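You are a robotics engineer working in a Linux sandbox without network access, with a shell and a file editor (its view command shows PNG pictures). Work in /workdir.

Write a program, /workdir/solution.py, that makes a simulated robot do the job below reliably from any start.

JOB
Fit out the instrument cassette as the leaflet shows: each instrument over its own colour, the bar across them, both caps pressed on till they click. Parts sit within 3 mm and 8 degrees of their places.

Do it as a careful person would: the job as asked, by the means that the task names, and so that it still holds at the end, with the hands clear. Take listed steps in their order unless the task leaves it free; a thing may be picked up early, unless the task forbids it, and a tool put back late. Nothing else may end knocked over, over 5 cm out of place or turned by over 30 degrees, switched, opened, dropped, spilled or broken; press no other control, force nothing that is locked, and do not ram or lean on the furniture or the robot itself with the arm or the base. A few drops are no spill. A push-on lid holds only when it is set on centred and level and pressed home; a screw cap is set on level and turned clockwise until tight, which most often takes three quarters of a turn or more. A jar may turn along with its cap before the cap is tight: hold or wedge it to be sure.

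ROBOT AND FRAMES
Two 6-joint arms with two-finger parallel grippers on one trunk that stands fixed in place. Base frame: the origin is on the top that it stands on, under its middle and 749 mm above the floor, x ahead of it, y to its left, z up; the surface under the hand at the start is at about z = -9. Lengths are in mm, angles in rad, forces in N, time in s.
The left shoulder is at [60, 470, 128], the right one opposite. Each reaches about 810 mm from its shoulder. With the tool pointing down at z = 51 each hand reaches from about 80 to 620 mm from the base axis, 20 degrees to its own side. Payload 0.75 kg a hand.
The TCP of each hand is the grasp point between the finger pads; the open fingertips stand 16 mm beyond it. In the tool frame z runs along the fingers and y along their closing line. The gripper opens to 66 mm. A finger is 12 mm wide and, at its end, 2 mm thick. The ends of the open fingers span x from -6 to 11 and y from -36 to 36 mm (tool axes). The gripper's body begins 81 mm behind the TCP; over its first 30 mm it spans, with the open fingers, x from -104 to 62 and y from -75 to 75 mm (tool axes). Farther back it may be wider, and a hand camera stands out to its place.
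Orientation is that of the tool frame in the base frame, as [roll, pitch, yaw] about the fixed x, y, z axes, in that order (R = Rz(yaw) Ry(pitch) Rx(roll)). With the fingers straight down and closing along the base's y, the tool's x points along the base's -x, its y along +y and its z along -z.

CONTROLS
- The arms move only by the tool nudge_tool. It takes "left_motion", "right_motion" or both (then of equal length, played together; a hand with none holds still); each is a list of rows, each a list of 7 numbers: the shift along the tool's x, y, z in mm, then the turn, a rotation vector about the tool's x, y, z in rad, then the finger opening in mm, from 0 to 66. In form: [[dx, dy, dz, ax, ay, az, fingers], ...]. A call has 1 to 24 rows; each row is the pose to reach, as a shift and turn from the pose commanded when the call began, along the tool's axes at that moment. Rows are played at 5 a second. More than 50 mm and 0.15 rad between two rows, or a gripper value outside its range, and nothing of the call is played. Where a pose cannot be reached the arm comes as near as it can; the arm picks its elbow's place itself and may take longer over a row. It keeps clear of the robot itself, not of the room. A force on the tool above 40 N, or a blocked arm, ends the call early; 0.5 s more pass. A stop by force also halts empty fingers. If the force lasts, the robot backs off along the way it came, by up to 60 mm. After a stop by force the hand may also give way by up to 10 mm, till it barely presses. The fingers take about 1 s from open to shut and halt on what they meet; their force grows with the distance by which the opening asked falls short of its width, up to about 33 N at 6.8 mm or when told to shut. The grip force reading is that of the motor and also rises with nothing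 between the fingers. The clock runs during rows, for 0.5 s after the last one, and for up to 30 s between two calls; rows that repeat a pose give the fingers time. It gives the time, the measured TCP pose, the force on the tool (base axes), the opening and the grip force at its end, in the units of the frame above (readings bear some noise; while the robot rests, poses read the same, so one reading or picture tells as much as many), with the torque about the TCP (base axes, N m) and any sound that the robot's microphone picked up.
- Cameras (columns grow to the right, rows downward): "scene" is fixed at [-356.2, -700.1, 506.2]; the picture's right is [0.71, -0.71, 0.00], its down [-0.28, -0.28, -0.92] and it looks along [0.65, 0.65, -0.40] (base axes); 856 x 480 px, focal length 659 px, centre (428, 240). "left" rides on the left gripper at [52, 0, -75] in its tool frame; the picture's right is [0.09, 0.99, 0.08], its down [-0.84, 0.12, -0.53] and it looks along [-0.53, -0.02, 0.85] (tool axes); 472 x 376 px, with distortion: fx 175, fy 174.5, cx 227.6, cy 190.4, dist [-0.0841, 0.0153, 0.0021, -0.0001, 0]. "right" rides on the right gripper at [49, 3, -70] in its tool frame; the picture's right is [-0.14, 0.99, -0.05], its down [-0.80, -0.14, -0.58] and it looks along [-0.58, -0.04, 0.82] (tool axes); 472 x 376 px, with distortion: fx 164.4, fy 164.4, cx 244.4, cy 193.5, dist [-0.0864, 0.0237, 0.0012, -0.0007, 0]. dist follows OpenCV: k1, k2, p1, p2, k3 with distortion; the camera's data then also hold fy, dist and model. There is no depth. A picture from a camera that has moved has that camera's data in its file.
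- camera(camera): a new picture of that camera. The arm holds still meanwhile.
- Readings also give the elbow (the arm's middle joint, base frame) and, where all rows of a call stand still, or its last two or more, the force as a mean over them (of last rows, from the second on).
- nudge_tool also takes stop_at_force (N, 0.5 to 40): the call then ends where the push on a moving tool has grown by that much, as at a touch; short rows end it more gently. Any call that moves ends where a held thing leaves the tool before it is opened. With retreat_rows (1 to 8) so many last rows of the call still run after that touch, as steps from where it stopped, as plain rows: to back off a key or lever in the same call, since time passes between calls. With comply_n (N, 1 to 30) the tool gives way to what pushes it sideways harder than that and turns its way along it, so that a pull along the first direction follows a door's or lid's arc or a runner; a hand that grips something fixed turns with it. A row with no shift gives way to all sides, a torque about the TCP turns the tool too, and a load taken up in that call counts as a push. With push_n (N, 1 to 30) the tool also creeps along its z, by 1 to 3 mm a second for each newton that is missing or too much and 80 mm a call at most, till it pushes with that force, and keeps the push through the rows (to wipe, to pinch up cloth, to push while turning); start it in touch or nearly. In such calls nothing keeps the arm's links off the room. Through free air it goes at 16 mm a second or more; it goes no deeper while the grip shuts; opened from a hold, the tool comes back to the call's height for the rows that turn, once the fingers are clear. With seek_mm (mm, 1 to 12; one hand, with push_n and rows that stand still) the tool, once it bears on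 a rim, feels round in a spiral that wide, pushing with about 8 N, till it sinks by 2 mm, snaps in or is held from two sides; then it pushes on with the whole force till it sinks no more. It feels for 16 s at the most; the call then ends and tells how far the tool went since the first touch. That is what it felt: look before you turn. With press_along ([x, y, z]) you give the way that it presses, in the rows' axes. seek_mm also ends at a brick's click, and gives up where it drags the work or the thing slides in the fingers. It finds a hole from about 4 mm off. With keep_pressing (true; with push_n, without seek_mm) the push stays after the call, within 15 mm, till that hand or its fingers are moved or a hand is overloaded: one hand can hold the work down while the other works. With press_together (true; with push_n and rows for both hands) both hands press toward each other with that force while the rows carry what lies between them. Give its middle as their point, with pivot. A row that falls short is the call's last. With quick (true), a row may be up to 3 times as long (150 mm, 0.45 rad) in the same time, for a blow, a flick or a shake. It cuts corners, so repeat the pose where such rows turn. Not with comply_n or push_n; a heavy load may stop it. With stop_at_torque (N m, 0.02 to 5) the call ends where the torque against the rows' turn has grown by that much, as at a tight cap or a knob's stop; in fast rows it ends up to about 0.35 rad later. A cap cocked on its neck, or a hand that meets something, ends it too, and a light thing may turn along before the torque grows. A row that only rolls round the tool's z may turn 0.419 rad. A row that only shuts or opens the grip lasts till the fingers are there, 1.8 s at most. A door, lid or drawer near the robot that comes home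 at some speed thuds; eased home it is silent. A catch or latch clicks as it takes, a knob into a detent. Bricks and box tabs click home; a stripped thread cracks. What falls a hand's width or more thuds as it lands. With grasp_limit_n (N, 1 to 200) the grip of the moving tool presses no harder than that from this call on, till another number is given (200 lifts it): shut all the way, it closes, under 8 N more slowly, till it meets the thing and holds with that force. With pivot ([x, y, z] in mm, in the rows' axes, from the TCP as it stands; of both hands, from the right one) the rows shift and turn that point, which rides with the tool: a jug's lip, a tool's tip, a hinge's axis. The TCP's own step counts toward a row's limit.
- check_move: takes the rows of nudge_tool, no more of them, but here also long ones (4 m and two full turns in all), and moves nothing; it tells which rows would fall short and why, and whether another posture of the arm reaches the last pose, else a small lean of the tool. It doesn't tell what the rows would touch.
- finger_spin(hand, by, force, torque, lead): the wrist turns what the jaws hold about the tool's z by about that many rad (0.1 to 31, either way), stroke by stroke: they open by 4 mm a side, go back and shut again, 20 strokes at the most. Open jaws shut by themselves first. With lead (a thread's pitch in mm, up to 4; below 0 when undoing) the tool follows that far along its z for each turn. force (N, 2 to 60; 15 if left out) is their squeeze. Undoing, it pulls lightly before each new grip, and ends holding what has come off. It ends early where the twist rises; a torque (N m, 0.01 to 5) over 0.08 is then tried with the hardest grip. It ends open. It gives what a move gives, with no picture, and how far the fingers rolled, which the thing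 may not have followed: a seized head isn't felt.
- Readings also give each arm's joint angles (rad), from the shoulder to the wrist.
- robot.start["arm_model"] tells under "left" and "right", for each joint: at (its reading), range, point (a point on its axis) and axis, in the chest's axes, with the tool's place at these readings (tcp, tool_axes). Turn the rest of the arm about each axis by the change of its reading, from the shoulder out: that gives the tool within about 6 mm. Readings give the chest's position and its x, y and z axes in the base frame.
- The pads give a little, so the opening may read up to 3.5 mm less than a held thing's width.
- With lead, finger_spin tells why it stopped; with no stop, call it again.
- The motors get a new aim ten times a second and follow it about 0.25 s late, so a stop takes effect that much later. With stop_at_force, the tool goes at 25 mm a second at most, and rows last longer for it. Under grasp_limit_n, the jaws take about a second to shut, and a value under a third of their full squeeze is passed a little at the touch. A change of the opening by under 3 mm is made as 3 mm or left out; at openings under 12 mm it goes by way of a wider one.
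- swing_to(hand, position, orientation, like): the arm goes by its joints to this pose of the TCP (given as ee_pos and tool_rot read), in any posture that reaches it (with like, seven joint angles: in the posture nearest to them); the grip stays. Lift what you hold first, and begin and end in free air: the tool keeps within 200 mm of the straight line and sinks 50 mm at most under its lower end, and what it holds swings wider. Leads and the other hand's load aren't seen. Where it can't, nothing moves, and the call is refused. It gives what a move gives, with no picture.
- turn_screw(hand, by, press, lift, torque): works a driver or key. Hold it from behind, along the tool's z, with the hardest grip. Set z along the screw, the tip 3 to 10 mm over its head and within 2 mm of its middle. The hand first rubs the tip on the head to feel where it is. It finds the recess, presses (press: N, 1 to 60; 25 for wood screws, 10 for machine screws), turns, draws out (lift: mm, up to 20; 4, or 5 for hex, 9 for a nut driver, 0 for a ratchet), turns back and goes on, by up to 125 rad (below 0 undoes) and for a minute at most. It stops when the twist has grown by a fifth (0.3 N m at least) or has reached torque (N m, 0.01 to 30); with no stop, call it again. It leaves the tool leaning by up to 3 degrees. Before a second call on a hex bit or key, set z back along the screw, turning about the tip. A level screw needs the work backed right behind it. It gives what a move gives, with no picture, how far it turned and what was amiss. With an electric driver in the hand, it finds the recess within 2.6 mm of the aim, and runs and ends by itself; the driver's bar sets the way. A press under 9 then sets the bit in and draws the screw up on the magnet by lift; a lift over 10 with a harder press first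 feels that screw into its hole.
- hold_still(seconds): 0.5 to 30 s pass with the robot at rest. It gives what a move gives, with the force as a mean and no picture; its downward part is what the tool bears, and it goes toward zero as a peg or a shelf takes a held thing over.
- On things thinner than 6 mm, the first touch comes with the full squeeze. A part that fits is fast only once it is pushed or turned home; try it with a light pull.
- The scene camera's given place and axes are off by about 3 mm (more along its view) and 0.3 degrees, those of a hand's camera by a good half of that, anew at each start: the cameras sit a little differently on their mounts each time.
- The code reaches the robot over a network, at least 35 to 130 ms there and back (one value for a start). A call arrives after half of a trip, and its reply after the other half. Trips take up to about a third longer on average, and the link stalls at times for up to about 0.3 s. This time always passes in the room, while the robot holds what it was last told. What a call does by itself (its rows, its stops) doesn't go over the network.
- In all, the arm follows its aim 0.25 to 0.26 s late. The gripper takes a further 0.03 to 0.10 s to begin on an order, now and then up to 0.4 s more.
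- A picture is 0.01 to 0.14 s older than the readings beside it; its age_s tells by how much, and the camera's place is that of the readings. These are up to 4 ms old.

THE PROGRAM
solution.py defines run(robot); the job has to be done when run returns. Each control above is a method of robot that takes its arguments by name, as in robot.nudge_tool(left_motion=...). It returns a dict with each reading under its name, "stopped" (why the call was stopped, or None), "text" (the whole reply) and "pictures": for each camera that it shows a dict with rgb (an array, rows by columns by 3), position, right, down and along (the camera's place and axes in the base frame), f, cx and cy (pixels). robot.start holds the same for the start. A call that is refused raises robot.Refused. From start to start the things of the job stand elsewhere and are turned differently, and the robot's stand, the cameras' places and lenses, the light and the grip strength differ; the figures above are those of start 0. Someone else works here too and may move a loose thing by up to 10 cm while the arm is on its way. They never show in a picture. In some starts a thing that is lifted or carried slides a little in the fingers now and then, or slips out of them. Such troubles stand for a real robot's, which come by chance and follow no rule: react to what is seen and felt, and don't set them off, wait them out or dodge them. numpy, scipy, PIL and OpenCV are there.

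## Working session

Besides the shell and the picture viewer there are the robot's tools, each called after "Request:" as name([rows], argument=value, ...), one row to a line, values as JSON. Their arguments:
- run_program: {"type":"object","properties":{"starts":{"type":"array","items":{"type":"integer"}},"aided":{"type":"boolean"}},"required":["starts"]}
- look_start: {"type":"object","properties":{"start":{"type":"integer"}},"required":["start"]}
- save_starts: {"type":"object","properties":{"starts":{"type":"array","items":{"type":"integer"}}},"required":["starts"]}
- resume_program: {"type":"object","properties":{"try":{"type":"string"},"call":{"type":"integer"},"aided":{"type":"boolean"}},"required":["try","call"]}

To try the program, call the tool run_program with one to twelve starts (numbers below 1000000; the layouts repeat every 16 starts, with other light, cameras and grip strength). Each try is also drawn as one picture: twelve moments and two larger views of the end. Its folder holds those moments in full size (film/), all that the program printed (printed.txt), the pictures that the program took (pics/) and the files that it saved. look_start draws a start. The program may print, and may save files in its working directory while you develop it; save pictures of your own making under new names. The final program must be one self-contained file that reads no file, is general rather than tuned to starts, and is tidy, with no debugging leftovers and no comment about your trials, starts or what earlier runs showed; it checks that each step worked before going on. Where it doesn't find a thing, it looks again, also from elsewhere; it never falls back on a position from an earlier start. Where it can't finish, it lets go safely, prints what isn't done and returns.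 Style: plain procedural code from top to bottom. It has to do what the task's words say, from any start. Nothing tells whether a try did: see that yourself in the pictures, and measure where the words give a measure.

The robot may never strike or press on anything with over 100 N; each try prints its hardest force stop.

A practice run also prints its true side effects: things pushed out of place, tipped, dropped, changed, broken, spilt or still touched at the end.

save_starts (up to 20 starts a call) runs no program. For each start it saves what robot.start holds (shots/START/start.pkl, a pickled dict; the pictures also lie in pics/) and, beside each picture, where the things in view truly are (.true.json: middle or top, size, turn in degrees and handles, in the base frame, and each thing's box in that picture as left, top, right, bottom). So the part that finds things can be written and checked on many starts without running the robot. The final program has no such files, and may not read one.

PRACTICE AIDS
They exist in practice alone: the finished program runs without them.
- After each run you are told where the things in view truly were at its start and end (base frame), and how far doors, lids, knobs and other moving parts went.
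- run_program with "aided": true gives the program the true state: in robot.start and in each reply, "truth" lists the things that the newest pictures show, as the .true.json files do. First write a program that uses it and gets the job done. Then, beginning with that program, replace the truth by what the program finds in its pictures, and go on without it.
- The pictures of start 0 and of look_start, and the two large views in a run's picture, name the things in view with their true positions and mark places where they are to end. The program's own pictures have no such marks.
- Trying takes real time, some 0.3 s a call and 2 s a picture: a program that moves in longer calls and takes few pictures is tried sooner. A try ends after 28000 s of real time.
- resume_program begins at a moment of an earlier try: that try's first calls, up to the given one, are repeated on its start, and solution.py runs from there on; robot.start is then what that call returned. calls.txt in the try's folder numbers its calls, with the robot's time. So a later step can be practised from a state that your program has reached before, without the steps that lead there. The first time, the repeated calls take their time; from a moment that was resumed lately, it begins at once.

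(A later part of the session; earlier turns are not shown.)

```bash
cd /workdir && cat src/70_handle.py src/90_run.py
```

```text
# ---------------------------------------------------------------- handling

def measurable(picture, kind, place):
    """Which shifts and turns of a part a close view tells. A bar's ends must both show for its lengthwise one."""
    in_view = pixels_of(picture, box(size_of(kind)), place)[:, 1].min() > 8
    return np.array([kind != "bar" or in_view, 1, 1, 1, 1, 1])


def measure_held(hand, gain):
    """Measure how the part sits in the fingers, if that raises its support by gain; return the picture.

    A cap is too small for that and is taken to sit as it was gripped.
    """
    load, picture = ARMS[hand]["load"], look(hand)
    kind, tool = load["part"]["kind"], picture["tool"]
    if kind == "cap":
        note("held", picture["id"], np.zeros(6), 0.0, 0.0); LOG.append(("fit", picture["id"], kind, tool @ load["held"], "held"))  #DBG
        return picture
    unmasked = dict(picture, free=np.pad(np.ones(np.subtract(picture["free"].shape, 6), np.float32), 3))
    unmasked["free"][int(picture["cy"] + 0.6 * picture["fy"]):] = 0
    place, pads = tool @ load["held"], tool @ pose((0, 0, TCP_TO_TIP - 2))
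    spread = 1, 0.3, 1, 0.03 * (kind not in INSTRUMENTS), 0.025, 0.015 * (kind not in ROUND)
    spread = spread * measurable(picture, kind, place)
    before = fit_part([unmasked], kind, place, np.zeros(6), (1,))[1]
    place, support = fit_part([unmasked], kind, place, spread, (3, 1.5, 1), frame=pads)
    note("held", picture["id"], WORLD["edges"][1][:6] * (1, 1, 1, 1000, 1000, 1000), float(before), support)  #DBG
    if support > max(before + gain, 0.4):
        note("changed")  #DBG
        load["held"] = inverse(tool) @ place
    LOG.append(("fit", picture["id"], kind, tool @ load["held"], "held"))  #DBG
    return picture


def hover_over(plan, opening):
    """Bring the fingers just above a part and measure it anew; return how far they have yet to sink."""
    hand, part = plan["hand"], plan["part"]
    kind, pick = part["kind"], part["place"] @ plan["approach"]
    hover = extent(kind, part["place"])[:, 2].max() + 14 - tips_of(pick)[2]
    travel(hand, raised(pick, hover + 35))
    follow(hand, [raised(pick, hover)], opening)
    picture = look(hand)
    spread = freedom(kind, part["place"]) * measurable(picture, kind, part["place"])
    place, support = fit_part([picture], kind, part["place"], spread)
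    note("near", picture["id"], (inverse(part["place"]) @ place)[:3, 3], support)  #DBG
    LOG.append(("fit", picture["id"], kind, place, "near"))  #DBG
    part["tried"].append(plan["grip"])
    if support < 0.35:
        raise Setback(f"the {kind} has moved")
    part["place"] = place
    return hover


def slide(plan):
    """Slide a part along the table as planned, pressing lightly on its top with the shut fingers."""
    hover_over(plan, SLIDE_GAP)
    hand, part = plan["hand"], plan["part"]
    path = [pose(way) @ part["place"] @ plan["approach"] for way in np.linspace((0, 0, 0), plan["way"], 6)]
    set_fingers(hand, 0)
    settle(hand, raised(path[0], 6), 1.8)
    follow(hand, [raised(tool, -3) for tool in path], step=6, free=False)
    part["place"] = pose(plan["way"]) @ part["place"]
    follow(hand, [raised(path[-1], 60)], step=20)


def pick_up(plan):
    """Grip a part as planned and lift it."""
    hand, part, width = plan["hand"], plan["part"], plan["width"]
    hover = hover_over(plan, width + plan["gap"])
    kind, place, pick = part["kind"], part["place"], part["place"] @ plan["approach"]
    for height, tolerance in ((hover - 12, 2.5), (0, 1.8)):
        if settle(hand, raised(pick, height), tolerance)[2] > 2.5 * tolerance:
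            raise Setback(f"the fingers did not get round the {kind}")
    set_fingers(hand, 0)
    note("grip", WORLD["reply"][hand + "_gripper_width"], width, (inverse(pick) @ tool_pose(hand))[:3, 3])  #DBG
    if not holds(hand, width, skew=length(turn_of(inverse(plan["grip"]) @ plan["approach"]))):
        raise Setback(f"the fingers missed the {kind}")

    # The fingers have drawn the part onto their middle and squared it up.
    miss = inverse(tool_pose(hand)) @ pick
    held = pose(miss[:3, 3] * (1, 0, 1), turn_of(miss) * (0, 1, 0)) @ inverse(plan["grip"])
    ARMS[hand]["load"] = {"part": part, "width": width, "held": held, "pick": pick}
    follow(hand, [raised(pick, height) for height in (15, max(CARRY_HEIGHT - place[2, 3], 40))], step=20, free=False)
    measure_held(hand, gain=-0.1)


def let_go(hand, tool):
    """Open the fingers a little and draw them back and up from this pose."""
    ARMS[hand]["load"], back = None, tool @ pose((0, 0, -15))
    opening = min(WORLD["reply"][hand + "_gripper_width"] + 1.5 + RELEASE_GAP, WIDE_OPEN)
    set_fingers(hand, ARMS[hand]["opening"] or opening)
    follow(hand, [drawn_in(hand, raised(back, height), margin=0.02) for height in (0, 48)], step=20)


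def set_down(hand, tool):
    """Lower the held part till the tool has this pose or the fingers near the table, and let go."""
    load = ARMS[hand]["load"]
    fingers = apply(tool, hand_points(round(load["width"] + RELEASE_GAP))[0])
    tool = raised(tool, max(0, 2.5 - fingers[:, 2].min()))
    travel(hand, raised(tool, 60))
    follow(hand, [raised(tool, 10)], step=20, free=False)
    follow(hand, [raised(tool, -2)], step=6, free=False)
    load["part"]["place"] = tool @ load["held"]
    let_go(hand, tool)


def back_off(hand):
    """After a setback, put back what a hand still holds and get it clear of the table."""
    load, tool, width = ARMS[hand]["load"], tool_pose(hand), WORLD["reply"][hand + "_gripper_width"]
    if load and width > 3:
        load["width"] = width + 1
        follow(hand, [drawn_in(hand, raised(tool, max(CARRY_HEIGHT + 15 - tips_of(tool)[2], 5)), margin=0.02)], step=20)
        set_down(hand, load["pick"])
    elif load or tips_of(tool)[2] < CARRY_HEIGHT:
        if load:
            load["part"]["place"] = pose((tool @ load["held"])[:3, 3] * (1, 1, 0))
        let_go(hand, tool)


def entry_height(kind):
    """How far above its seat a part first meets what guides it there."""
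    heights = {"comb": RAIL_TOP, "bar": POST_TOP - BAR_SEAT, "cap": POST_TOP - CAP_SEAT}
    return heights.get(kind, 11 if kind in INSTRUMENTS else RIM_TOP) * WORLD["scale"]


def over_seat(hand, seat, height, offset=(0, 0)):
    """The tool pose that has the held part this high over a seat in the cassette."""
    return WORLD["cassette"] @ seat @ pose((*offset, height)) @ inverse(ARMS[hand]["load"]["held"])


def seat_miss(hand, seat):
    """How far the two ends of the held part are from their places in a seat."""
    load = ARMS[hand]["load"]
    ends = keel(load["part"]["kind"])[[0, -1]]
    return apply(inverse(WORLD["cassette"] @ seat) @ tool_pose(hand) @ load["held"], ends) - ends


def line_up(hand):
    """Measure the held part and the cassette at once; how far the cassette has moved, nan if unseen."""
    before = cassette_box((288, 179, 0))
    seen = track_cassette(measure_held(hand, gain=0.12))
    return length(cassette_box((288, 179, 0)) - before).max() if seen else np.nan


def lower_into(hand, seat):
    """Set the held part down on its seat, again and again with a better aim till it goes in."""
    kind, clicks = ARMS[hand]["load"]["part"]["kind"], WORLD["clicks"]
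    entry, aim, start = entry_height(kind), np.zeros(2), WORLD["cassette"][:3, 3]
    for attempt in range(12):
        follow(hand, [over_seat(hand, seat, entry + 8, aim)], step=20, free=attempt == 0)
        if (attempt % 2 == 0 and line_up(hand) > 10) or length(WORLD["cassette"][:3, 3] - start) > 12:
            raise Setback("the cassette has moved")
        search = 0.5 * max(attempt - 3, 0) ** 0.5 * np.array([np.cos(2.4 * attempt), np.sin(2.4 * attempt)])
        follow(hand, [over_seat(hand, seat, entry + above, aim + search) for above in (3, -8)], step=6, free=False)
        miss = seat_miss(hand, seat)
        note("hop", attempt, aim + search, miss.ravel(), np.array(WORLD["reply"][hand + "_force"]))  #DBG
        aim = np.clip(aim - 0.4 * (miss.mean(0)[:2] - search), -3, 3)
        if miss[:, 2].mean() > entry - ({"comb": 1.5, "cap": 0}.get(kind, 3) if attempt > 1 else 3):
            continue
        follow(hand, [over_seat(hand, seat, -3, aim + search)], step=6, free=False)
        if kind in LONG:
            line_up(hand)
        miss = seat_miss(hand, seat)
        note("down", miss.ravel(), np.array(WORLD["reply"][hand + "_force"]))  #DBG
        down = miss[:, 2].max() < {"bar": 13, "cap": 3.5}.get(kind, 6) or WORLD["clicks"] > clicks
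        if down and (kind not in INSTRUMENTS or abs(miss[0, 0]) < 1.3):
            return aim + search
    raise Setback(f"the {kind} does not go into its place")


def press_till_click(hand, home, clicks):
    """Press down ever harder till more than so many clicks have been heard or the tool slips below home."""
    start = tool_pose(hand)
    for depth in range(6, 37, 3):
        sunk = home[2, 3] - tool_pose(hand)[2, 3]
        if WORLD["clicks"] > clicks or sunk > 4 or WORLD["reply"][hand + "_force"][2] > 33:
            break
        follow(hand, [raised(start, -depth)], step=4, free=False)
        note("press", depth, (tool_pose(hand) - start)[:3, 3], np.array(WORLD["reply"][hand + "_force"]))  #DBG
    relax(hand)


def press_on_top(hand, part, tool, clicks):
    """Press a cap that sits loosely on its post home with the tips of the shut fingers."""
    tool = pose(apply(part["place"], size_of("cap") * (0, 0, 1)) - tips_of(tool)) @ tool
    follow(hand, [raised(tool, 30)], 0)
    settle(hand, raised(tool, 10), 1.5)
    follow(hand, [tool], step=6, free=False)
    press_till_click(hand, tool, clicks)
    follow(hand, [raised(tool, 50)], step=20)


def sits(kind, place, seat):
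    """Whether a measured pose is that of a seat in the cassette."""
    misses = [inverse(WORLD["cassette"] @ seat) @ copy for copy in turned_copies(kind, place)]
    miss = max(misses, key=np.trace)
    shift, turn = middle_of(kind, miss) - middle_of(kind, pose()), turn_of(miss) * (1, 1, kind not in ROUND)
    return np.all(abs(shift) < (2.6, 2.6, 3.8 if kind in GREY else 3)) and length(turn) < 0.12


def check_seated(hand, part, tool):
    """See from either side of a tool pose whether a part sits in its seat."""
    kind, pictures = part["kind"], [view_of(part, hand, tool, (0, 90 * side, 0)) for side in (-1, 1)]
    for picture in pictures:
        view = locate_cassette(picture)
        if view is not None:
            picture["view"] = WORLD["cassette"] @ view
        else: note("no cassette", picture["id"])  #DBG
    spread = 3, 3, 4, 0.005 * (kind not in INSTRUMENTS), 0.015, 0.05 * (kind not in ROUND)
    frame, floor = raised(part["place"], 0.8 * size_of(kind)[2]), entry_height(kind) if part["seat"][2, 3] < 1 else -1
    place, support = fit_part(pictures, kind, part["place"], spread, frame=frame, floor=floor)
    LOG.extend(("fit", picture["id"], kind, place, "check") for picture in pictures)  #DBG
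    note("check", picture["id"], WORLD["edges"][1][:6] * (1, 1, 1, 1000, 1000, 1000), support)  #DBG
    return support > {"bar": 0.36, "black": 0.43}.get(kind, 0.5) and sits(kind, place, part["seat"])


def put_in(hand, seat):
    """Carry the held part to its seat in the cassette, set it in, let go and make sure that it sits."""
    part, clicks = ARMS[hand]["load"]["part"], WORLD["clicks"]
    for x, y, z in ((0, 0, 0), (0, 0, 20), (-30, 0, 20), (0, 30 * SIDES[hand], 20)):
        travel(hand, pose((x, y, z)) @ over_seat(hand, seat, CARRY_HEIGHT - seat[2, 3]))
        if line_up(hand) < 5:
            break
    else:
        raise Setback("the cassette is not where it was")
    aim = lower_into(hand, seat)
    tool = over_seat(hand, seat, 0, aim)
    if part["kind"] == "cap":
        press_till_click(hand, tool, clicks)
    part["place"], part["seat"] = WORLD["cassette"] @ seat, seat
    let_go(hand, tool)
    if part["kind"] == "cap" and WORLD["clicks"] > clicks:
        return
    if not check_seated(hand, part, tool):
        raise Setback(f"the {part['kind']} does not sit right")
    if part["kind"] == "cap":
        press_on_top(hand, part, tool, clicks)
        if WORLD["clicks"] == clicks:
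            raise Setback("the cap has not clicked")


# ---------------------------------------------------------------- the job

def wake(robot):
    """Set up the state from the first readings, with rough guesses for what is still unseen."""
    WORLD.clear()
    WORLD.update(robot=robot, table=-5.0, scale=1.0, cassette=pose((340, 50, FLOOR_HEIGHT), (0, 0, -np.pi / 2)),
                 parts=[], walls=[], leaflets=[], rails=[], obstacles=[], berth=BERTHS[0], clicks=0, working="left")
    for hand in SIDES:
        ARMS[hand] = {"opening": WIDE_OPEN, "load": None, "lag": JOINT_LAG.copy(), "errors": 0 * ARM_ERRORS,
                      "tints": np.ones((1, 3))}
    take_readings(robot.start, restart=True)
    for hand, arm in ARMS.items():
        arm["mount"] = inverse(forward_kinematics(hand, arm["joints"])) @ stated_pose(robot.start["pictures"][hand])


def leaflet_steps(colours):
    """The kinds of part and their seats in the cassette, in the order of the leaflet."""
    steps = [("comb", (SLOTS[3], y, 0)) for y in (COMB_ROW, -COMB_ROW)]
    steps += [(kind, (x, 0, INSTRUMENT_SEAT)) for kind, x in zip(colours, SLOTS)]
    steps += [*POCKETS.items(), ("bar", (SLOTS[3], 0, BAR_SEAT))]
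    steps += [("cap", (x, 0, CAP_SEAT)) for x in POSTS]
    return [(kind, pose(np.multiply(spot, WORLD["scale"]), (0, 0, np.pi / 2 * (kind in INSTRUMENTS))))
            for kind, spot in steps]


def prepare():
    """Calibrate the arms, find everything and return the steps to take."""
    for hand in SIDES:
        park(hand)
    steps = leaflet_steps(slot_colours(calibrate()))
    WORLD["leaflets"] = find_leaflets(np.vstack([look_ahead(hand) for hand in SIDES]))
    survey([kind for kind, _ in steps])
    return steps


def best_plan(parts, seat):
    """The best first move for getting one of these parts into a seat; its hand gets the table.

    The margins in the hulls of walls and leaflets are drawn on only where there is no other way.
    """
    for berth in BERTHS:
        WORLD["berth"] = berth
        plans = [plan for part in parts for plan in [plan_step(part, seat)] if plan]
        if plans:
            plan = min(plans, key=lambda plan: plan["cost"])
            note_obstacles(but=plan["part"])
            take_turn(plan["hand"])
            return plan
    raise RuntimeError("the next part is out of reach" if parts else "the next part was not found")


def fit_in(kind, seat):
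    """Get a part of this kind into a seat. After a setback or a move on the table, look for it afresh."""
    parts = [part for part in WORLD["parts"] if part["kind"] == kind and "seat" not in part]
    for attempt in range(14):
        note("====", kind)  #DBG
        try:
            if attempt:
                back_off(WORLD["working"])
                find_cassette(WORLD["working"])
                if find_again(parts[0]):
                    return
            plan = best_plan(parts, seat)
            parts = [plan["part"]]
            look_over(plan["part"], plan["hand"], plan["part"]["place"] @ plan["approach"])
            plan = best_plan(parts, seat)
            note("plan", plan["hand"], plan["cost"], plan["grip"][:3, 3], plan["approach"][:3, 2], plan["grip"][:3, 0])  #DBG
            if "way" in plan:
                slide(plan)
                continue
            pick_up(plan)
            if "seat" in plan:
                return put_in(plan["hand"], plan["seat"])
            set_down(plan["hand"], plan["target"] @ inverse(ARMS[plan["hand"]]["load"]["held"]))
        except (Setback, WORLD["robot"].Refused) as setback:
            print(round(WORLD["reply"]["time_s"]), end=" "); note("SETBACK", setback)  #DBG
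            print(f"Trying again: {setback}")
    raise RuntimeError(f"the {kind} could not be fitted")


def retire():
    """Put down whatever is held and take both hands clear."""
    for hand in sorted(SIDES, key=lambda hand: hand != WORLD["working"]):
        for _ in range(3):
            try:
                back_off(hand)
                park(hand)
                break
            except (Setback, WORLD["robot"].Refused) as setback:
                print(f"While clearing the hands: {setback}")


def run(robot):
    """Do the job, or as much of it as can be done in order, and leave the hands clear."""
    wake(robot)
    steps = leaflet_steps(INSTRUMENTS)
    try:
        steps = prepare()
        while steps:
            fit_in(*steps[0])
            steps.pop(0)
        print("The cassette is fitted out.")
    except Exception as trouble:
        print(traceback.format_exc()[-500:])  #DBG
        print(f"Stopped, as {trouble}. Not fitted: {', '.join(kind for kind, _ in steps)}.")
    retire()


job = run  #DBG
def run(robot):  #DBG
    try: job(robot)  #DBG
    except Exception: print(traceback.format_exc()[-500:])  #DBG
    note("cpu", time.process_time())  #DBG
    pickle.dump(LOG, open("log.pkl", "wb"))  #DBG
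    open("notes.txt", "w").write("".join("%.0f %s\n" % e[1:] for e in LOG if e[0] == "note"))  #DBG
```

```bash
cd /workdir && cat src/20_motion.py src/50_obstacles.py
```

```text
# ---------------------------------------------------------------- motion

class Setback(Exception):
    """A step went wrong in a way that a fresh attempt may put right."""


def take_readings(reply, restart=False):
    """Note a reply's joint angles. After a stop, commands go on from about the measured poses."""
    WORLD["reply"] = reply
    WORLD["clicks"] += "snap" in str(reply.get("heard"))
    for hand, arm in ARMS.items():
        turn = Rotation.from_euler("xyz", reply[hand + "_tool_rot"]).as_rotvec()
        to_tool, mirror = inverse(pose(reply[hand + "_ee_pos"], turn)), -SIDES[hand]
        joints = np.delete(reply[hand + "_joint angles"], 2) * (mirror, 1, 1, mirror, 1, mirror)

        def misfit(x):
            miss = to_tool @ forward_kinematics(hand, joints + x)
            return np.r_[miss[:3, 3] / 0.12, turn_of(miss) / 0.0009]

        arm["joints"] = joints + solve(misfit, [0.0007] * 6, rounds=2)
        if restart:
            arm.update(command=arm["joints"], adrift=True)


def renew_command(hand):
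    """Command the present pose outright, so that further moves start from a known command."""
    aim = forward_kinematics(hand, ARMS[hand]["command"])
    take_readings(WORLD["robot"].swing_to(
        hand=hand, position=aim[:3, 3].tolist(), like=WORLD["reply"][hand + "_joint angles"],
        orientation=Rotation.from_matrix(aim[:3, :3]).as_euler("xyz").tolist()))
    ARMS[hand]["adrift"] = False


def rows_for(hand, commands, opening):
    """The arguments of a call that takes a hand through these joint commands."""
    origin, rows, last = inverse(forward_kinematics(hand, ARMS[hand]["command"])), [], np.zeros(3)
    for joints in commands:
        move = origin @ forward_kinematics(hand, joints)
        turn = turn_of(move)
        last = turn if length(turn - last) < np.pi else turn * (1 - 2 * np.pi / length(turn))
        rows.append(np.r_[move[:3, 3], last, opening].tolist())
    return {hand + "_motion": rows}


def holds(hand, width, skew=0):
    """Whether the shut fingers have something this wide between them, askew by up to this angle."""
    return -4.5 < WORLD["reply"][hand + "_gripper_width"] - width < 1.8 + 15 * skew


def drive(hand, commands, opening=None, step=45, rest=0):
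    """Move through joint commands, in rows of at most step mm, then rest for some rows."""
    arm = ARMS[hand]
    arm["opening"] = arm["opening"] if opening is None else opening
    path = [arm["command"]]
    for goal in commands:
        start = path[-1]
        trace = [forward_kinematics(hand, q) for q in np.linspace(start, goal, 7)]
        pieces = [inverse(a) @ b for a, b in zip(trace, trace[1:])]
        count = 1 + int(6 * max(max(length(p[:3, 3]) / step, length(turn_of(p)) / 0.14) for p in pieces))
        path += list(np.linspace(start, goal, count + 1)[1:])
    path = path[1:] + path[-1:] * rest
    while path:
        reply = WORLD["robot"].nudge_tool(**rows_for(hand, path[:24], arm["opening"]))
        arm["command"], path = path[:24][-1], path[24:]
        stop = reply["stopped"] or ("out of reach" in reply["text"] and "out of reach")
        take_readings(reply, restart=bool(stop))
        LOG.append(("move", hand, arm["command"], arm["joints"], {k: v for k, v in reply.items() if k != "pictures"}))  #DBG
        if reply.get("heard"): note("heard", reply["heard"])  #DBG
        if stop:
            raise Setback(f"the {hand} arm stopped: {stop}")
        if arm["load"] and not holds(hand, arm["load"]["width"]):
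            raise Setback(f"the {hand} hand lost its part")


def lags(hand, q):
    """By how much each joint trails its command when it goes down and when it goes up."""
    return ARMS[hand]["lag"] * (1, 0.6 * (np.sin(q[1] + 0.2) + np.sin(q[1] + q[2])), 1, 1, 1, 1)


def follow(hand, poses, opening=None, step=45, free=True):
    """Move through true tool poses, leading each joint by what friction makes it lag.

    After a move through free air, what is still missing corrects those lags.
    """
    arm = ARMS[hand]
    joints, lead, commands = arm["joints"], arm["command"] - arm["joints"], []
    for tool in poses:
        if not reachable(hand, tool, margin=0):
            raise Setback(f"the {hand} arm cannot reach that far")
        goal = joints_for(hand, tool)
        moving, way = abs(goal - joints) > 0.0015, (goal > joints).astype(int)
        for q in (joints, goal) if abs(goal - joints).max() > 0.02 else (goal,):
            lead = np.where(moving, lags(hand, q)[way, range(6)], lead)
            commands.append(q + lead)
        joints = goal
    drive(hand, commands, opening, step, rest=1 + int(abs(joints - arm["joints"]).max() > 0.1))
    if free and not arm["adrift"]:
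        arm["lag"][way, range(6)] += 0.2 * moving * np.clip(joints - arm["joints"], -0.015, 0.015)
    LOG.append(("goal", hand, joints, poses[-1], tool_pose(hand)))  #DBG


def settle(hand, tool, tolerance):
    """Go gently to a pose, aiming off by a share of each miss; return the last miss."""
    aim = tool
    for _ in range(3):
        follow(hand, [aim], step=15, free=False)
        miss = tips_of(tool_pose(hand)) - tips_of(tool)
        if length(miss) < tolerance or miss[2] > 8:
            break
        aim = pose(-0.4 * np.clip(miss, -4, 4)) @ aim
    note("settle", _ + 1, miss)  #DBG
    return miss


def relax(hand):
    """Stop pressing on anything, without moving."""
    joints = ARMS[hand]["joints"]
    drive(hand, [joints + lags(hand, joints).mean(0)], step=10)


def set_fingers(hand, opening):
    drive(hand, [], opening, rest=3)


# ---------------------------------------------------------------- obstacles

def stereo_points(first, second):
    """World points of the corners that two pictures from nearby places share."""
    greys = [cv2.cvtColor(picture["rgb"], cv2.COLOR_RGB2GRAY) for picture in (first, second)]
    corners = cv2.goodFeaturesToTrack(greys[0], 900, 0.01, 4)
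    if corners is None:
        return np.zeros((0, 3))
    origin, ray = first["view"][:3, 3], rays(first, corners) @ first["view"][:3, :3].T
    guess = pixels_of(second, origin + 330 * ray).astype(np.float32)
    tracked, found, _ = cv2.calcOpticalFlowPyrLK(*greys, corners, guess[:, None].copy(), winSize=(11, 11),
                                                 maxLevel=2, flags=cv2.OPTFLOW_USE_INITIAL_FLOW)
    other = rays(second, tracked) @ second["view"][:3, :3].T
    across = np.cross(ray, other)
    depth = (np.cross(second["view"][:3, 3] - origin, other) * across).sum(1) / (length(across) ** 2 + 1e-12)
    points = origin + ray * depth[:, None]
    miss = length(pixels_of(second, points) - tracked[:, 0])
    return points[(found[:, 0] > 0) & (miss < 0.6) & (depth > 140) & (depth < 600)]


def find_leaflets(points):
    """The leaning sheets among these points, each as the corners of a wedge that holds it."""
    points = points[(points[:, 2] > 45) & (points[:, 2] < 330) & (points[:, 0] > 380)]
    chance, wedges = np.random.default_rng(0), []
    while len(points) >= 25:
        terms, sheet = np.c_[np.ones(len(points)), points[:, 1:]], np.zeros(len(points), bool)
        for _ in range(400):
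            three = chance.choice(len(points), 3, replace=False)
            plane = np.linalg.lstsq(terms[three], points[three, 0], rcond=None)[0]
            on = abs(terms @ plane - points[:, 0]) < 10
            ys = np.sort(points[on, 1])
            gaps = ys[:-1][np.diff(ys) > 70] + 1
            on &= np.searchsorted(gaps, points[:, 1]) == np.searchsorted(gaps, points[three[0], 1])
            if abs(plane[1]) < 0.8 and -0.1 < plane[2] < 1 and on.sum() > sheet.sum():
                sheet = on
        if sheet.sum() < 25:
            break
        plane = np.linalg.lstsq(terms[sheet], points[sheet, 0], rcond=None)[0]
        ends = points[sheet, 1].min() - 25, points[sheet, 1].max() + 25
        wedges.append([(plane @ (1, y, z) + back, y, z) for y in ends for z in (0, 300) for back in (0, 300)])
        note("leaflet", sheet.sum(), len(points), plane, np.array(ends), points[sheet, 2].max())  #DBG
        points = points[(points[:, 1] < ends[0]) | (points[:, 1] > ends[1])]
    return wedges


def look_ahead(hand):
    """Stereo points of what stands behind the work area on this hand's side."""
    side, pictures = SIDES[hand], []
    for y in (-25, -55):
        follow(hand, [pointing_down((360, y + 210 * side, 190), lean=(-1.05, 0))])
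        pictures.append(look(hand))
    park(hand)
    return stereo_points(*pictures)


def table_edge(pictures):
    """A frame on the table's left edge, from the sharpest long line in these pictures."""
    best = 0, pose()
    for yaw in np.arange(-0.2, 0.2, 0.008):
        frame, ys = pose((300, 0, 0), (0, 0, yaw)), np.arange(520, 800, MAP_CELL)
        grid, steps, total = apply(frame, np.dstack(np.meshgrid(range(-300, 260, 8), ys, 0))), 0, 1e-3
        for colours, weights in overhead_views(pictures, grid):
            shades = np.log(np.maximum(colours, 0) + 0.2) @ SHADES
            weights = weights[3:] * (weights[:-3] > 0) * np.any(grid[:-3, :, :2] > (185, 590), axis=2)
            steps += (np.clip(shades[3:] - shades[:-3], -0.1, 0.1) * weights[..., None]).sum(1)
            total += weights.sum(1)
        strength = length(steps) / (total + 0.3 * total.max())
        best = max(best, (strength.max(), frame @ pose((0, ys[strength.argmax()] + 3, 0))), key=lambda b: b[0])
    note("edge", best[0], best[1][:2, 3], yaw_of(best[1]))  #DBG
    return best[1]


def find_walls(pictures):
    """The walls to the left and ahead, as corners of boxes. They stand clear of the table and all on it."""
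    edge = table_edge(pictures)
    inside = [apply(inverse(edge), part["place"][:3, 3]) + 58 for part in WORLD["parts"]]
    inside += [apply(inverse(edge), corner) - (17, 60, 0) for wedge in WORLD["leaflets"] for corner in wedge[2::4]]
    x, y, _ = np.max(inside + [(200, 14, 0)], axis=0)
    return [apply(edge, box((2000, 2000, 2000), shift)) for shift in ((0, y + 1000, -500), (x + 1000, -500, -500))]


def robot_columns():
    """The robot's pole and the bases of its arms, each as corners of a hull."""
    ring = np.exp(2j * np.pi * (np.arange(8) + 0.5) / 8)
    columns = [(0, 62, 150), (0, 35, 700)]
    columns += [(complex(*shoulder(hand)[:2]), *size) for hand in SIDES for size in ((106, 20), (72, 190))]
    return [[(c.real, c.imag, z) for c in centre + radius * ring for z in (0, top)] for centre, radius, top in columns]


def fixtures():
    return WORLD["walls"] + WORLD["leaflets"] + robot_columns()


def rack_rails(parts):
    """The two rails on which the instruments lie side by side, each as corners of a box."""
    places = [part["place"] for part in parts if part["kind"] in INSTRUMENTS]
    if len(places) < 3:
        return []
    middles = np.array([place[:3, 3] for place in places])
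    rack = min(places, key=lambda place: abs(apply(inverse(place), middles)[:, 0]).sum())
    across = apply(inverse(rack), middles)[:, 1]
    size, middle = (14, np.ptp(across) + 40, 9.5), (across.min() + across.max()) / 2
    return [apply(rack, box(size, (x * WORLD["scale"], middle, 0))) for x in (-40, 40)]


def cassette_box(size, shift=(0, 0, -FLOOR_HEIGHT)):
    return apply(WORLD["cassette"], box(size, shift) * WORLD["scale"])


def occupied(but=None):
    """The hulls of the fixtures, the cassette and the known parts."""
    parts = [extent(part["kind"], part["place"], 3) for part in WORLD["parts"] if part is not but]
    return fixtures() + [cassette_box((296, 186, 23))] + parts


def note_obstacles(but=None):
    """Note the faces of all that the hand must miss, and how much extra room each one needs."""
    hulls = [extent(part["kind"], part["place"]) for part in WORLD["parts"] if part is not but]
    hulls += WORLD["rails"]
    hulls += [cassette_box(size, (x, 0, 0)) for x in POSTS for size in ((12, 12, BAR_SEAT), (8, 8, POST_TOP))]
    hulls += [cassette_box((5, 179, 23), (141.5 * side, 0, 0)) for side in (-1, 1)]
    hulls += [cassette_box((288, 5, 23), (0, 87 * side, 0)) for side in (-1, 1)]
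    groups = (hulls, 0), (robot_columns(), 7), (WORLD["walls"] + WORLD["leaflets"], WORLD["berth"])
    WORLD["obstacles"] = [(ConvexHull(hull), room) for group, room in groups for hull in group]


@functools.lru_cache(maxsize=None)
def hand_points(opening):
    """Points on the fingers and on the body of the hand, in its tool frame."""
    fingers = []
    for z in (*range(16, -30, -5), -38, -52, -68):
        spans = np.reshape([np.interp(-z, -FINGER[:, 0], column) for column in FINGER.T[1:]], (2, 2))
        xs, ys = (np.linspace(a, b, 2 + int((b - a) / (7 if z > -30 else 20))) for a, b in spans)
        fingers += [(x, side * (opening / 2 + y), z) for side in (-1, 1) for x in xs for y in ys]
    body = [point for spans in HAND_BODY
            for point in itertools.product(*(np.linspace(a, b, 2 + (b - a) // 45) for a, b in spans))]
    return np.array(fingers), np.array(body)


def clearance(hand, tool, opening, load=()):
    """The room, up to 15 mm, that is left round the hand and the points of a load in it."""
    fingers, body = (apply(tool, points) for points in hand_points(round(opening)))
    q = joints_for(hand, tool)
    elbow = apply(pose(shoulder(hand), (0, 0, q[0])) @ pose(turn=(0, q[1], 0)), [(-22, -30, 320), (-22, 30, 320)])
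    points = np.vstack([fingers, body, elbow, apply(tool, np.reshape(load, (-1, 3)))])
    guarded = apply(forward_kinematics(hand, q), KEEP_OUT[:, :3]) - (*shoulder(hand)[:2], 50)
    guarded[:, 2] = np.maximum(guarded[:, 2], 0)
    room = min(15, body[:, 2].min() - 20, *(length(guarded) - KEEP_OUT[:, 3] - 5))
    WORLD["tight"] = "wall/table"  #DBG
    low, high = points.min(0) - 25, points.max(0) + 25
    for hull, extra in WORLD["obstacles"]:
        if np.all(hull.min_bound < high) and np.all(hull.max_bound > low):
            if (points @ hull.equations[:, :3].T + hull.equations[:, 3]).max(1).min() - extra < room: WORLD["tight"] = str(np.r_[hull.min_bound, hull.max_bound].astype(int)) + str((points @ hull.equations[:, :3].T + hull.equations[:, 3]).max(1).argmin()) + "/%d/%d" % (len(fingers), len(fingers) + len(body))  #DBG
            room = min(room, (points @ hull.equations[:, :3].T + hull.equations[:, 3]).max(1).min() - extra)
    return room


def keel(kind):
    """Points along the middle of a part's underside, from end to end."""
    return np.outer(np.linspace(-0.5, 0.5, 12), size_of(kind) * (1, 0, 0))


def travel(hand, goal, opening=None):
    """Go from a pose clear of the table to another, by the plainest way that is free."""
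    if ARMS[hand]["adrift"]:
        renew_command(hand)
    start, width = tool_pose(hand), WORLD["reply"][hand + "_gripper_width"]
    load, routes = ARMS[hand]["load"], []
    load = apply(load["held"], keel(load["part"]["kind"])) if load else ()
    for height in (0, 110, 160):
        ends = [drawn_in(hand, raised(end, max(height - end[2, 3], 0))) for end in (start, goal)]
        middle = (ends[0][:3, 3] + ends[1][:3, 3]) / 2
        detours = [[drawn_in(hand, pose((x, min(middle[1], 380), middle[2]) - end[:3, 3]) @ end) for end in ends]
                   for x in (330, 250)]
        routes += [ends[:1] + detour + ends[1:] if height else detour for detour in [[]] + detours]
    rooms = []
    for route in routes:
        knots = [joints_for(hand, tool) for tool in (start, *route, goal)]
        steps = [q for a, b in zip(knots, knots[1:])
                 for q in np.linspace(a, b, 2 + int(length((a - b) * (9, 9, 9, 4, 4, 3))))]
        room = [clearance(hand, tool_pose(hand, q), max(width, opening or 0), load) for q in steps]
        rooms.append(min(room) if all(reachable(hand, tool, 0.02) for tool in route) else min(room) - 30)
        if rooms[-1] > min(8, room[0] - 2, room[-1] - 2):
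            break
    if len(rooms) > 1 or rooms[0] < 8: note("travel", np.array(rooms))  #DBG
    if max(rooms) < 0: clearance(hand, tool_pose(hand, steps[np.argmin(room)]), max(width, opening or 0), load); note("tight", np.argmin(room), len(room), np.array(room)[[0, -1]], WORLD["tight"], start[:3, 3], goal[:3, 3])  #DBG
    if max(rooms) < min(-20, room[0] - 2):
        raise Setback(f"the {hand} arm has no free way")
    follow(hand, routes[np.argmax(rooms)] + [goal], opening)


def parking(hand):
    return pointing_down((320, 370 * SIDES[hand], 210))


def park(hand):
    """Take a hand that is clear of the table to its own side."""
    travel(hand, parking(hand), WIDE_OPEN)
    renew_command(hand)


def take_turn(hand):
    """Get the other hand out of the way."""
    if WORLD["working"] != hand:
        park(WORLD["working"])
    WORLD["working"] = hand
```

```bash
cd /workdir && awk '$1>=205 && $1<=262' runs/043_start101/notes.txt | cut -c1-220; echo ------; awk '$1>=500 && $1<=565' runs/043_start104/notes.txt | cut -c1-220
```

```text
210 lies 40 [ 300.34 -105.93    5.96] [ 0. -1.  0.] 0.87
210 refused left hand would fall short: row 7, 8 (row 7: the arm would meet the other arm; short by 101.0 mm and 0.401 rad; no clear
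225 over 44 [ 0.   -0.05  0.08] 0.84
225 refused left hand would fall short: row 7 (row 7: the arm would meet the other arm; short by 40.0 mm and 0.157 rad; another post
225 plan right 31.81 [-12.57 -10.73  26.19] [ 0.    0.83 -0.56] [0.   0.56 0.83]
230 near 45 [-0.04 -0.28  0.42] 0.74
231 settle 1 [ 0.64 -1.01 -2.07]
234 settle 3 [ 0.11 -0.45  2.1 ]
235 grip 11.7 12.57 [-0.75 -0.76 -1.83]
238 held 46 [ 0.19  0.24 -0.52  1.15  6.78  0.49] 0.67 0.78
238 changed
238 travel [ 7.05 15.  ]
248 SETBACK the right arm stopped: stopped in row 6 (right hand): the force on the tool passed its limit at 44 N (the readings are from after the stop); the commanded pose is now the measured one
248 ==== comb
------
500 SETBACK test drop
500 ==== comb
507 cassette 78 (array([0, 0]), array([-40.,  15.]), 399) [np.int64(345)] [ 0.19 -0.27  0.13] [ 0.66 -0.17 -0.35]
526 lies 79 [ 112.95 -274.02    6.82] [-0. -1.  0.] 0.91
538 over 83 [-0.05 -0.01 -0.36] 0.95
538 plan right 31.41 [-12.76 -10.73  26.48] [ 0.    0.83 -0.56] [0.   0.56 0.83]
542 near 84 [-0.37  0.03  0.1 ] 0.89
544 settle 1 [-1.05  1.04 -0.74]
547 settle 3 [-1.75  1.74  1.46]
548 SETBACK the right arm stopped: stopped in row 1 (right hand): the force on the tool passed its limit at 52 N (the readings are from after the stop); the commanded pose is now the measured one
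548 ==== comb
553 travel [-2.22 15.  ]
558 cassette 85 (array([0, 0]), array([-42.,  14.]), 405) [np.int64(352)] [-0.1   0.17  0.07] [-0.42 -0.32 -0.31]
```

```bash
cd /workdir && awk '$1>=560 && $1<=1000' runs/043_start100/notes.txt | grep -v -e "cassette" -e settle -e travel | cut -c1-200; echo ------; awk '$1>=320 && $1<=370' runs/043_start103/notes.txt | cut -c1-220; cat dev/lg.py dev/pv.py
```

```text
565 grip 12.2 13.38 [-0.89  0.66 -2.31]
567 held 84 [-0.03 -0.08  0.1  -3.7  -0.13  5.01] 0.88 0.93
567 changed
574 held 85 [ 0.04 -0.   -0.09  3.21  2.57 -0.91] 0.93 0.93
576 held 86 [ 0.02 -0.04 -0.08  1.88  0.73 -1.48] 0.92 0.93
578 hop 0 [0. 0.] [-0.68  0.27 -0.47 -0.68 -0.58 -0.36] [ 5.7 -7.8 15.4]
579 held 87 [  1.03   0.07  -1.03 -27.38  17.81  -2.86] 0.76 0.86
579 down [ 0.08  0.85 -0.67  0.08  0.46 -0.24] [-15.   16.6   5.4]
587 check 89 [ 0.32 -0.15 -0.   -8.71 -7.48 -3.84] 0.91
587 ==== comb
595 over 90 [ 0.05 -0.25  0.01] 0.99
595 refused right hand would fall short: row 7, 8 (row 7: the arm would meet the other arm; short by 38.0 mm and 0.14 rad; another p
595 plan left 4.91 [15.78 -0.   24.62] [-0.17 -0.15 -0.97] [ 0.99 -0.   -0.17]
598 near 91 [0.09 0.25 0.02] 0.96
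607 grip 12.6 13.38 [ 0.61  0.09 -1.64]
609 held 92 [-0.07 -0.1  -0.19 -7.05 -0.39  9.19] 0.66 0.89
609 changed
616 SETBACK test drop
616 ==== comb
637 lies 94 [473.79   7.63   6.61] [-0. -1. -0.] 0.75
637 refused right hand would fall short: row 7, 8 (row 7: the arm would meet the other arm; short by 73.0 mm and 0.471 rad; another 
637 refused right hand would fall short: row 7, 8 (row 7: the arm would meet the other arm; short by 68.0 mm and 0.087 rad; another 
653 over 98 [-6.73  0.01 -2.07] 0.38
653 SETBACK the comb is not where it was
653 ==== comb
670 lies 100 [473.74   7.61   6.6 ] [ 0. -1. -0.] 0.8
670 refused right hand would fall short: row 7, 8 (row 7: the arm would meet the other arm; short by 51.0 mm and 0.349 rad; another 
670 refused right hand would fall short: row 7, 8 (row 7: the arm would meet the other arm; short by 47.0 mm and 0.07 rad; another p
685 over 104 [13.25  0.01 -1.21] 0.33
685 SETBACK the comb is not where it was
685 ==== comb
702 lies 106 [473.61   7.59   6.53] [-0. -1. -0.] 0.81
702 refused right hand would fall short: row 7, 8 (row 7: the arm would meet the other arm; short by 56.0 mm and 0.384 rad; another 
702 refused right hand would fall short: row 7, 8 (row 7: the arm would meet the other arm; short by 52.0 mm and 0.07 rad; another p
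718 over 110 [-0.05 -0.02 -1.96] 0.37
718 refused right hand would fall short: row 7, 8 (row 7: the arm would meet the other arm; short by 49.0 mm and 0.332 rad; no clear
718 plan left 37.65 [ 13.08 -10.73  26.96] [ 0.    0.83 -0.56] [-0.   -0.56 -0.83]
727 near 111 [-0.07 -0.06  1.99] 0.84
732 SETBACK the fingers did not get round the comb
732 ==== comb
757 lies 113 [473.68   7.57   6.66] [-0. -1. -0.] 0.82
757 refused right hand would fall short: row 7, 8 (row 7: the arm would meet the other arm; short by 53.0 mm and 0.07 rad; another p
770 over 117 [13.17  0.01 -0.  ] 0.39
770 plan left 39.89 [13.08 -9.51 28.48] [ 0.    0.73 -0.68] [0.   0.68 0.73]
774 near 118 [ 1.66 -0.07  1.1 ] 0.18
774 SETBACK the comb has moved
774 ==== comb
793 lies 120 [473.99   7.51   6.61] [ 0. -1.  0.] 0.79
793 refused right hand would fall short: row 7 (row 7: the arm would meet the other arm; short by 27.0 mm and 0.175 rad; another pos
793 refused right hand would fall short: row 7 (row 7: the arm would meet the other arm; short by 19.0 mm and 0.035 rad; another pos
805 over 124 [ 0.3  -0.04 -0.06] 0.92
805 refused right hand would fall short: row 7, 8 (row 7: the arm would meet the other arm; short by 94.0 mm and 0.628 rad; no clear
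805 plan left 41.28 [ 13.08 -10.73  26.96] [ 0.    0.83 -0.56] [-0.   -0.56 -0.83]
810 near 125 [-0.19  0.1   0.31] 0.83
814 SETBACK the fingers did not get round the comb
814 ==== comb
839 lies 127 [473.75   7.73   6.69] [ 0. -1. -0.] 0.85
839 refused right hand would fall short: row 7, 8 (row 7: the arm would meet the other arm; short by 51.0 mm and 0.07 rad; another p
856 over 131 [-0.67  0.09  2.96] 0.44
856 refused right hand would fall short: row 7, 8 (row 7: the arm would meet the other arm; short by 37.0 mm and 0.052 rad; no clear
856 plan left 42.47 [ 13.08 -10.73  26.96] [ 0.    0.83 -0.56] [0.   0.56 0.83]
860 near 132 [ 0.2  -0.02 -2.46] 0.42
862 SETBACK the fingers did not get round the comb
862 ==== comb
882 lies 134 [473.73   7.64   6.63] [-0. -1. -0.] 0.86
882 refused right hand would fall short: row 7, 8 (row 7: the arm would meet the other arm; short by 18.0 mm and 0.122 rad; another 
895 over 138 [ 0.19 -0.01 -0.22] 0.95
895 refused right hand would fall short: row 7, 8 (row 7: the arm would meet the other arm; short by 30.0 mm and 0.192 rad; no clear
895 refused right hand would fall short: row 7, 8 (row 7: the arm would meet the other arm; short by 94.0 mm and 0.628 rad; no clear
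895 plan left 43.28 [ 13.08 -12.6   22.83] [ 0.    0.97 -0.25] [-0.   -0.25 -0.97]
899 near 139 [-0.16  0.03  0.75] 0.79
907 SETBACK the fingers did not get round the comb
907 ==== comb
932 lies 141 [474.42   7.55   6.63] [-0. -1. -0.] 0.89
932 refused right hand would fall short: row 7, 8 (row 7: the arm would meet the other arm; short by 55.0 mm and 0.384 rad; another 
932 refused right hand would fall short: row 7, 8 (row 7: the arm would meet the other arm; short by 49.0 mm and 0.07 rad; another p
947 over 145 [-0.81  0.03  2.24] 0.46
947 refused right hand would fall short: row 7, 8 (row 7: the arm would meet the other arm; short by 50.0 mm and 0.349 rad; no clear
947 plan left 43.45 [ 13.08 -10.73  26.96] [ 0.    0.83 -0.56] [-0.   -0.56 -0.83]
958 near 146 [ 0.77 -0.1  -1.67] 0.88
962 SETBACK the fingers did not get round the comb
962 ==== comb
985 lies 148 [474.28   7.71   6.6 ] [-0. -1. -0.] 0.83
985 refused right hand would fall short: row 7, 8 (row 7: the arm would meet the other arm; short by 53.0 mm and 0.07 rad; another p
------
335 over 60 [-0.15  0.16 -0.01] 0.98
335 plan right 2.26 [-20.63   0.    24.62] [ 0.45 -0.   -0.89] [ 0.89 -0.    0.45]
338 near 61 [ 0.34  0.16 -0.05] 0.97
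339 settle 1 [-0.06  0.88  0.95]
340 settle 1 [0.58 0.41 0.64]
342 grip 12.9 13.69 [ 0.72 -1.49  0.19]
344 held 62 [ 0.76  0.12  0.72 -6.19 12.86 -3.24] 0.88 0.93
344 changed
344 travel [-0.8   0.04  9.53]
356 held 63 [ -1.27  -0.01  -0.3    1.84 201.   -17.06] 0.44 0.87
356 changed
356 cassette 63 (array([0, 0]), array([-26.,   7.]), 252) [np.int64(198)] [ 0.3  -0.19  0.26] [-0.87  0.91 -0.05]
356 SETBACK the right arm cannot reach that far
356 ==== comb
358 travel [-1.8   2.43 15.  ]
import pickle,time,glob,sys,numpy as np,cv2
sys.path.insert(0,'/workdir/dev')
import sol
from sol import *
from mont import mont
np.set_printoptions(precision=2,suppress=True,linewidth=170)
def show(ims,cols=2,sc=1.0,f='a'): mont([np.ascontiguousarray(i[...,::-1]) for i in ims],f'/workdir/v/{f}.png',cols,sc)
def load(run,s=None,r_prime=True):
    d=glob.glob('/workdir/runs/%03d_start%s'%(run,'*' if s is None else s))[0]
    L=pickle.load(open(d+'/log.pkl','rb')); LOG.clear()
    for e in L:
        if e[0]=='cal': WORLD.update(e[2],reply={'time_s':0},walls=[]); ARMS.update(e[3])
    P=[dict(e[1],truth=e[2]) for e in L if e[0]=='pic']
    for a in ARMS.values(): a['tints']=np.ones((1,3))
    if r_prime and len(P)>35: [prep(dict(P[i])) for i in (23,24,25,30,31,32)]
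    return L,P
def notes():
    for e in LOG:
        if e[0]=='note': print(e[2])
    LOG.clear()
from cam import ruler
def plane(p,F,x0,x1,y0,y1,res,step=10,gain=1,gamma=1):
    X,Y=np.meshgrid(np.arange(x0,x1,res),np.arange(y1,y0,-res))
    im=sample(p['rgb'],project(p,apply(inverse(p['view'])@F,np.dstack([X,Y,0*X]))))
    im=np.clip((im/255.)**gamma*255*gain,0,255).astype(np.uint8)
    return ruler(im,x0,y1,res,step) if step else im
def old6():
    load(11); from cam import pics
    P=pics('006_start0')
    for k,p in enumerate(P):
        h=p['hand']=p['name']; p['joints']=inverse_kinematics(h,stated_pose(p)@inverse(ARMS[h]['mount'])); p['view']=camera_pose(p,ARMS[h]['errors'],WORLD['table']); p['tool']=tool_pose(h,p['joints']); p['width']=p['read'][h+'_gripper_width']; p['id']=k
    return P
SIDE=np.array([[1,0,0,0],[0,0,-1,0],[0,1,0,0],[0,0,0,1.]])
def at(x,y,yaw,z=0): return pose((x,y,z),(0,0,np.radians(yaw)))
def prep(p):
    p['free']=free_of_fingers(p); p['colour']=balanced(p); return p
def truth(P): return list({(t['name'],round(t['centre'][0]/5),round(t['centre'][1]/5)):t for p in P for t in p['truth'] or []}.values())
def edge(p):
    im=p['rgb'].copy(); m=p['free'].astype(np.uint8); im[m!=cv2.dilate(m,np.ones((3,3)))]=(255,0,0); return im
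SURV=[(10,0),(12,1),(12,3),(12,4),(12,9),(12,10),(12,11),(12,12),(12,14)]
def overlay(p,k,place,n=300,pad=14,edges=True,m=None):
    tc=inverse(p['view'])@place; pts=outline(k,place,p['view'][:3,3])[0]; px=project(p,apply(tc,pts)); q=np.clip(px[px[:,0]>-1e3],0,(471,375))
    if not len(q): return np.zeros((n,m or n,3),np.uint8)
    m=m or n; c=(q.min(0)+q.max(0))/2; z=min(m/(np.ptp(q[:,0])+2*pad),n/(np.ptp(q[:,1])+2*pad)); A=np.array([[z,0,m/2-c[0]*z],[0,z,n/2-c[1]*z]])
    im=cv2.warpAffine(p['rgb'],A,(m,n),flags=cv2.INTER_CUBIC)
    for a in px: cv2.circle(im,tuple(np.int32(16*(A@np.r_[a,1]))),10,(255,255,0) if k!='yellow' else (0,0,255),-1,cv2.LINE_AA,4)
    return im
def label(im,t): cv2.putText(im,t,(3,14),0,.45,(255,255,255),1,cv2.LINE_AA); return im
from lg import *
# pv.py cols scale run:start:id|tTIME ...
ims=[]; C={}
for a in sys.argv[3:]:
    r,s,*I=a.split(':')
    L,P=load(int(r),s); t=0; T={}
    for e in L:
        if e[0]=='move': t=e[4]['time_s']
        if e[0]=='pic': T[e[1]['id']]=t
    for i in I:
        i=min(T,key=lambda k:abs(T[k]-float(i[1:]))) if i[0]=='t' else int(i)
        ims.append(label(P[i]['rgb'].copy(),'s%s #%d t%d'%(s,i,T[i])))
show(ims,int(sys.argv[1]),float(sys.argv[2]))
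```

```bash
cd /workdir/dev && python3 pv.py 3 1.0 43:100:110:111:124:139 43:104:84 43:101:46 && awk '$1>=720 && $1<=735 || $1>=808 && $1<=816 || $1>=897 && $1<=910 || $1>=985 && $1<=1100' ../runs/043_start100/notes.txt | cut -c1-160
```

```text
727 near 111 [-0.07 -0.06  1.99] 0.84
731 settle 3 [ 1.01 -1.27  4.24]
732 settle 1 [ 2.34 -2.61 14.62]
732 SETBACK the fingers did not get round the comb
732 ==== comb
810 near 125 [-0.19  0.1   0.31] 0.83
813 settle 3 [ 1.99 -0.18  2.69]
814 settle 1 [ 3.18 -1.93 13.43]
814 SETBACK the fingers did not get round the comb
814 ==== comb
899 near 139 [-0.16  0.03  0.75] 0.79
903 settle 3 [-0.94 -1.07 -0.63]
907 settle 3 [ 0.95 -2.65  6.21]
907 SETBACK the fingers did not get round the comb
907 ==== comb
985 lies 148 [474.28   7.71   6.6 ] [-0. -1. -0.] 0.83
985 refused right hand would fall short: row 7, 8 (row 7: the arm would meet the other arm; short by 53.0 mm and 0.07 rad; another p
1003 over 152 [-0.65  0.03  2.78] 0.46
1003 refused right hand would fall short: row 7, 8 (row 7: the arm would meet the other arm; short by 47.0 mm and 0.07 rad; no clear 
1003 refused right hand would fall short: row 7, 8 (row 7: the arm would meet the other arm; short by 39.0 mm and 0.07 rad; no clear 
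1003 plan left 43.88 [ 39.23 -13.    19.62] [0. 1. 0.] [ 0.  0. -1.]
1013 near 153 [ 0.22 -0.14 -2.34] 0.78
1015 settle 1 [-2.09 -1.11 -0.01]
1017 settle 2 [-0.36  0.36 -0.45]
1019 grip 12.6 13.08 [ 0.26 -0.1  -0.32]
1021 held 154 [ 0.98 -0.08 -0.15 -2.96 10.5   6.27] 0.49 0.84
1021 changed
1021 travel [ 7.24  6.35 15.  ]
1033 ==== comb
1040 cassette 155 (array([0, 0]), array([-46.,  15.]), 393) [np.int64(332)] [-0.02  0.06  0.14] [ 0.23 -0.04  0.25]
1062 lies 156 [211.7  -40.91   0.16] [-0.  0.  1.] 0.98
1062 refused left hand would fall short: row 7, 8 (row 7: the arm would meet the other arm; short by 123.0 mm and 0.349 rad; no clear
1062 refused left hand would fall short: row 7, 8 (row 7: the arm would meet the other arm; short by 125.0 mm and 0.349 rad; no clear
1062 refused left hand would fall short: row 7, 8 (row 7: the arm would meet the other arm; short by 119.0 mm and 0.349 rad; no clear
1062 refused left hand would fall short: row 7, 8 (row 7: the arm would meet the other arm; short by 120.0 mm and 0.349 rad; no clear
1062 refused left hand would fall short: row 7, 8 (row 7: the arm would meet the other arm; short by 108.0 mm and 0.332 rad; no clear
1062 refused left hand would fall short: row 7, 8 (row 7: the arm would meet the other arm; short by 113.0 mm and 0.349 rad; no clear
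1079 over 160 [-0.1  -0.14 -0.01] 0.98
1079 refused left hand would fall short: row 7, 8 (row 7: the arm would meet the other arm; short by 128.0 mm and 0.349 rad; no clear
1079 refused left hand would fall short: row 7, 8 (row 7: the arm would meet the other arm; short by 122.0 mm and 0.349 rad; no clear
1079 refused left hand would fall short: row 7, 8 (row 7: the arm would meet the other arm; short by 133.0 mm and 0.384 rad; no clear
1079 refused left hand would fall short: row 7, 8 (row 7: the arm would meet the other arm; short by 117.0 mm and 0.349 rad; no clear
1079 refused left hand would fall short: row 7, 8 (row 7: the arm would meet the other arm; short by 107.0 mm and 0.332 rad; no clear
1079 refused left hand would fall short: row 7, 8 (row 7: the arm would meet the other arm; short by 108.0 mm and 0.332 rad; no clear
1079 plan right 0.99 [-7.89  0.   24.79] [-0.32  0.   -0.95] [-0.95  0.    0.32]
1084 near 161 [ 0.32 -0.03 -0.02] 0.97
1085 settle 1 [ 0.22 -0.11 -0.43]
1086 settle 1 [0.59 0.57 0.84]
1088 grip 12.6 13.38 [-0.53 -0.24  0.92]
1090 held 162 [ 0.12 -0.1   0.27 -0.43  0.57 -0.15] 0.91 0.92
1090 changed
1097 held 163 [-0.41 -0.08  1.42 -4.58 40.63  2.43] 0.82 0.88
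1097 cassette 163 (array([0, 0]), array([-29.,   3.]), 197) [np.int64(160)] [ 0.43 -0.27  0.11] [ 1.25 -0.29 -0.16]
1099 held 164 [ 0.07  0.14  1.04 -7.46 24.03 -1.7 ] 0.8 0.85
1099 cassette 164 (array([0, 0]), array([-32.,  11.]), 215) [np.int64(158)] [-0.07  0.16  0.42] [0.02 0.13 0.06]
```

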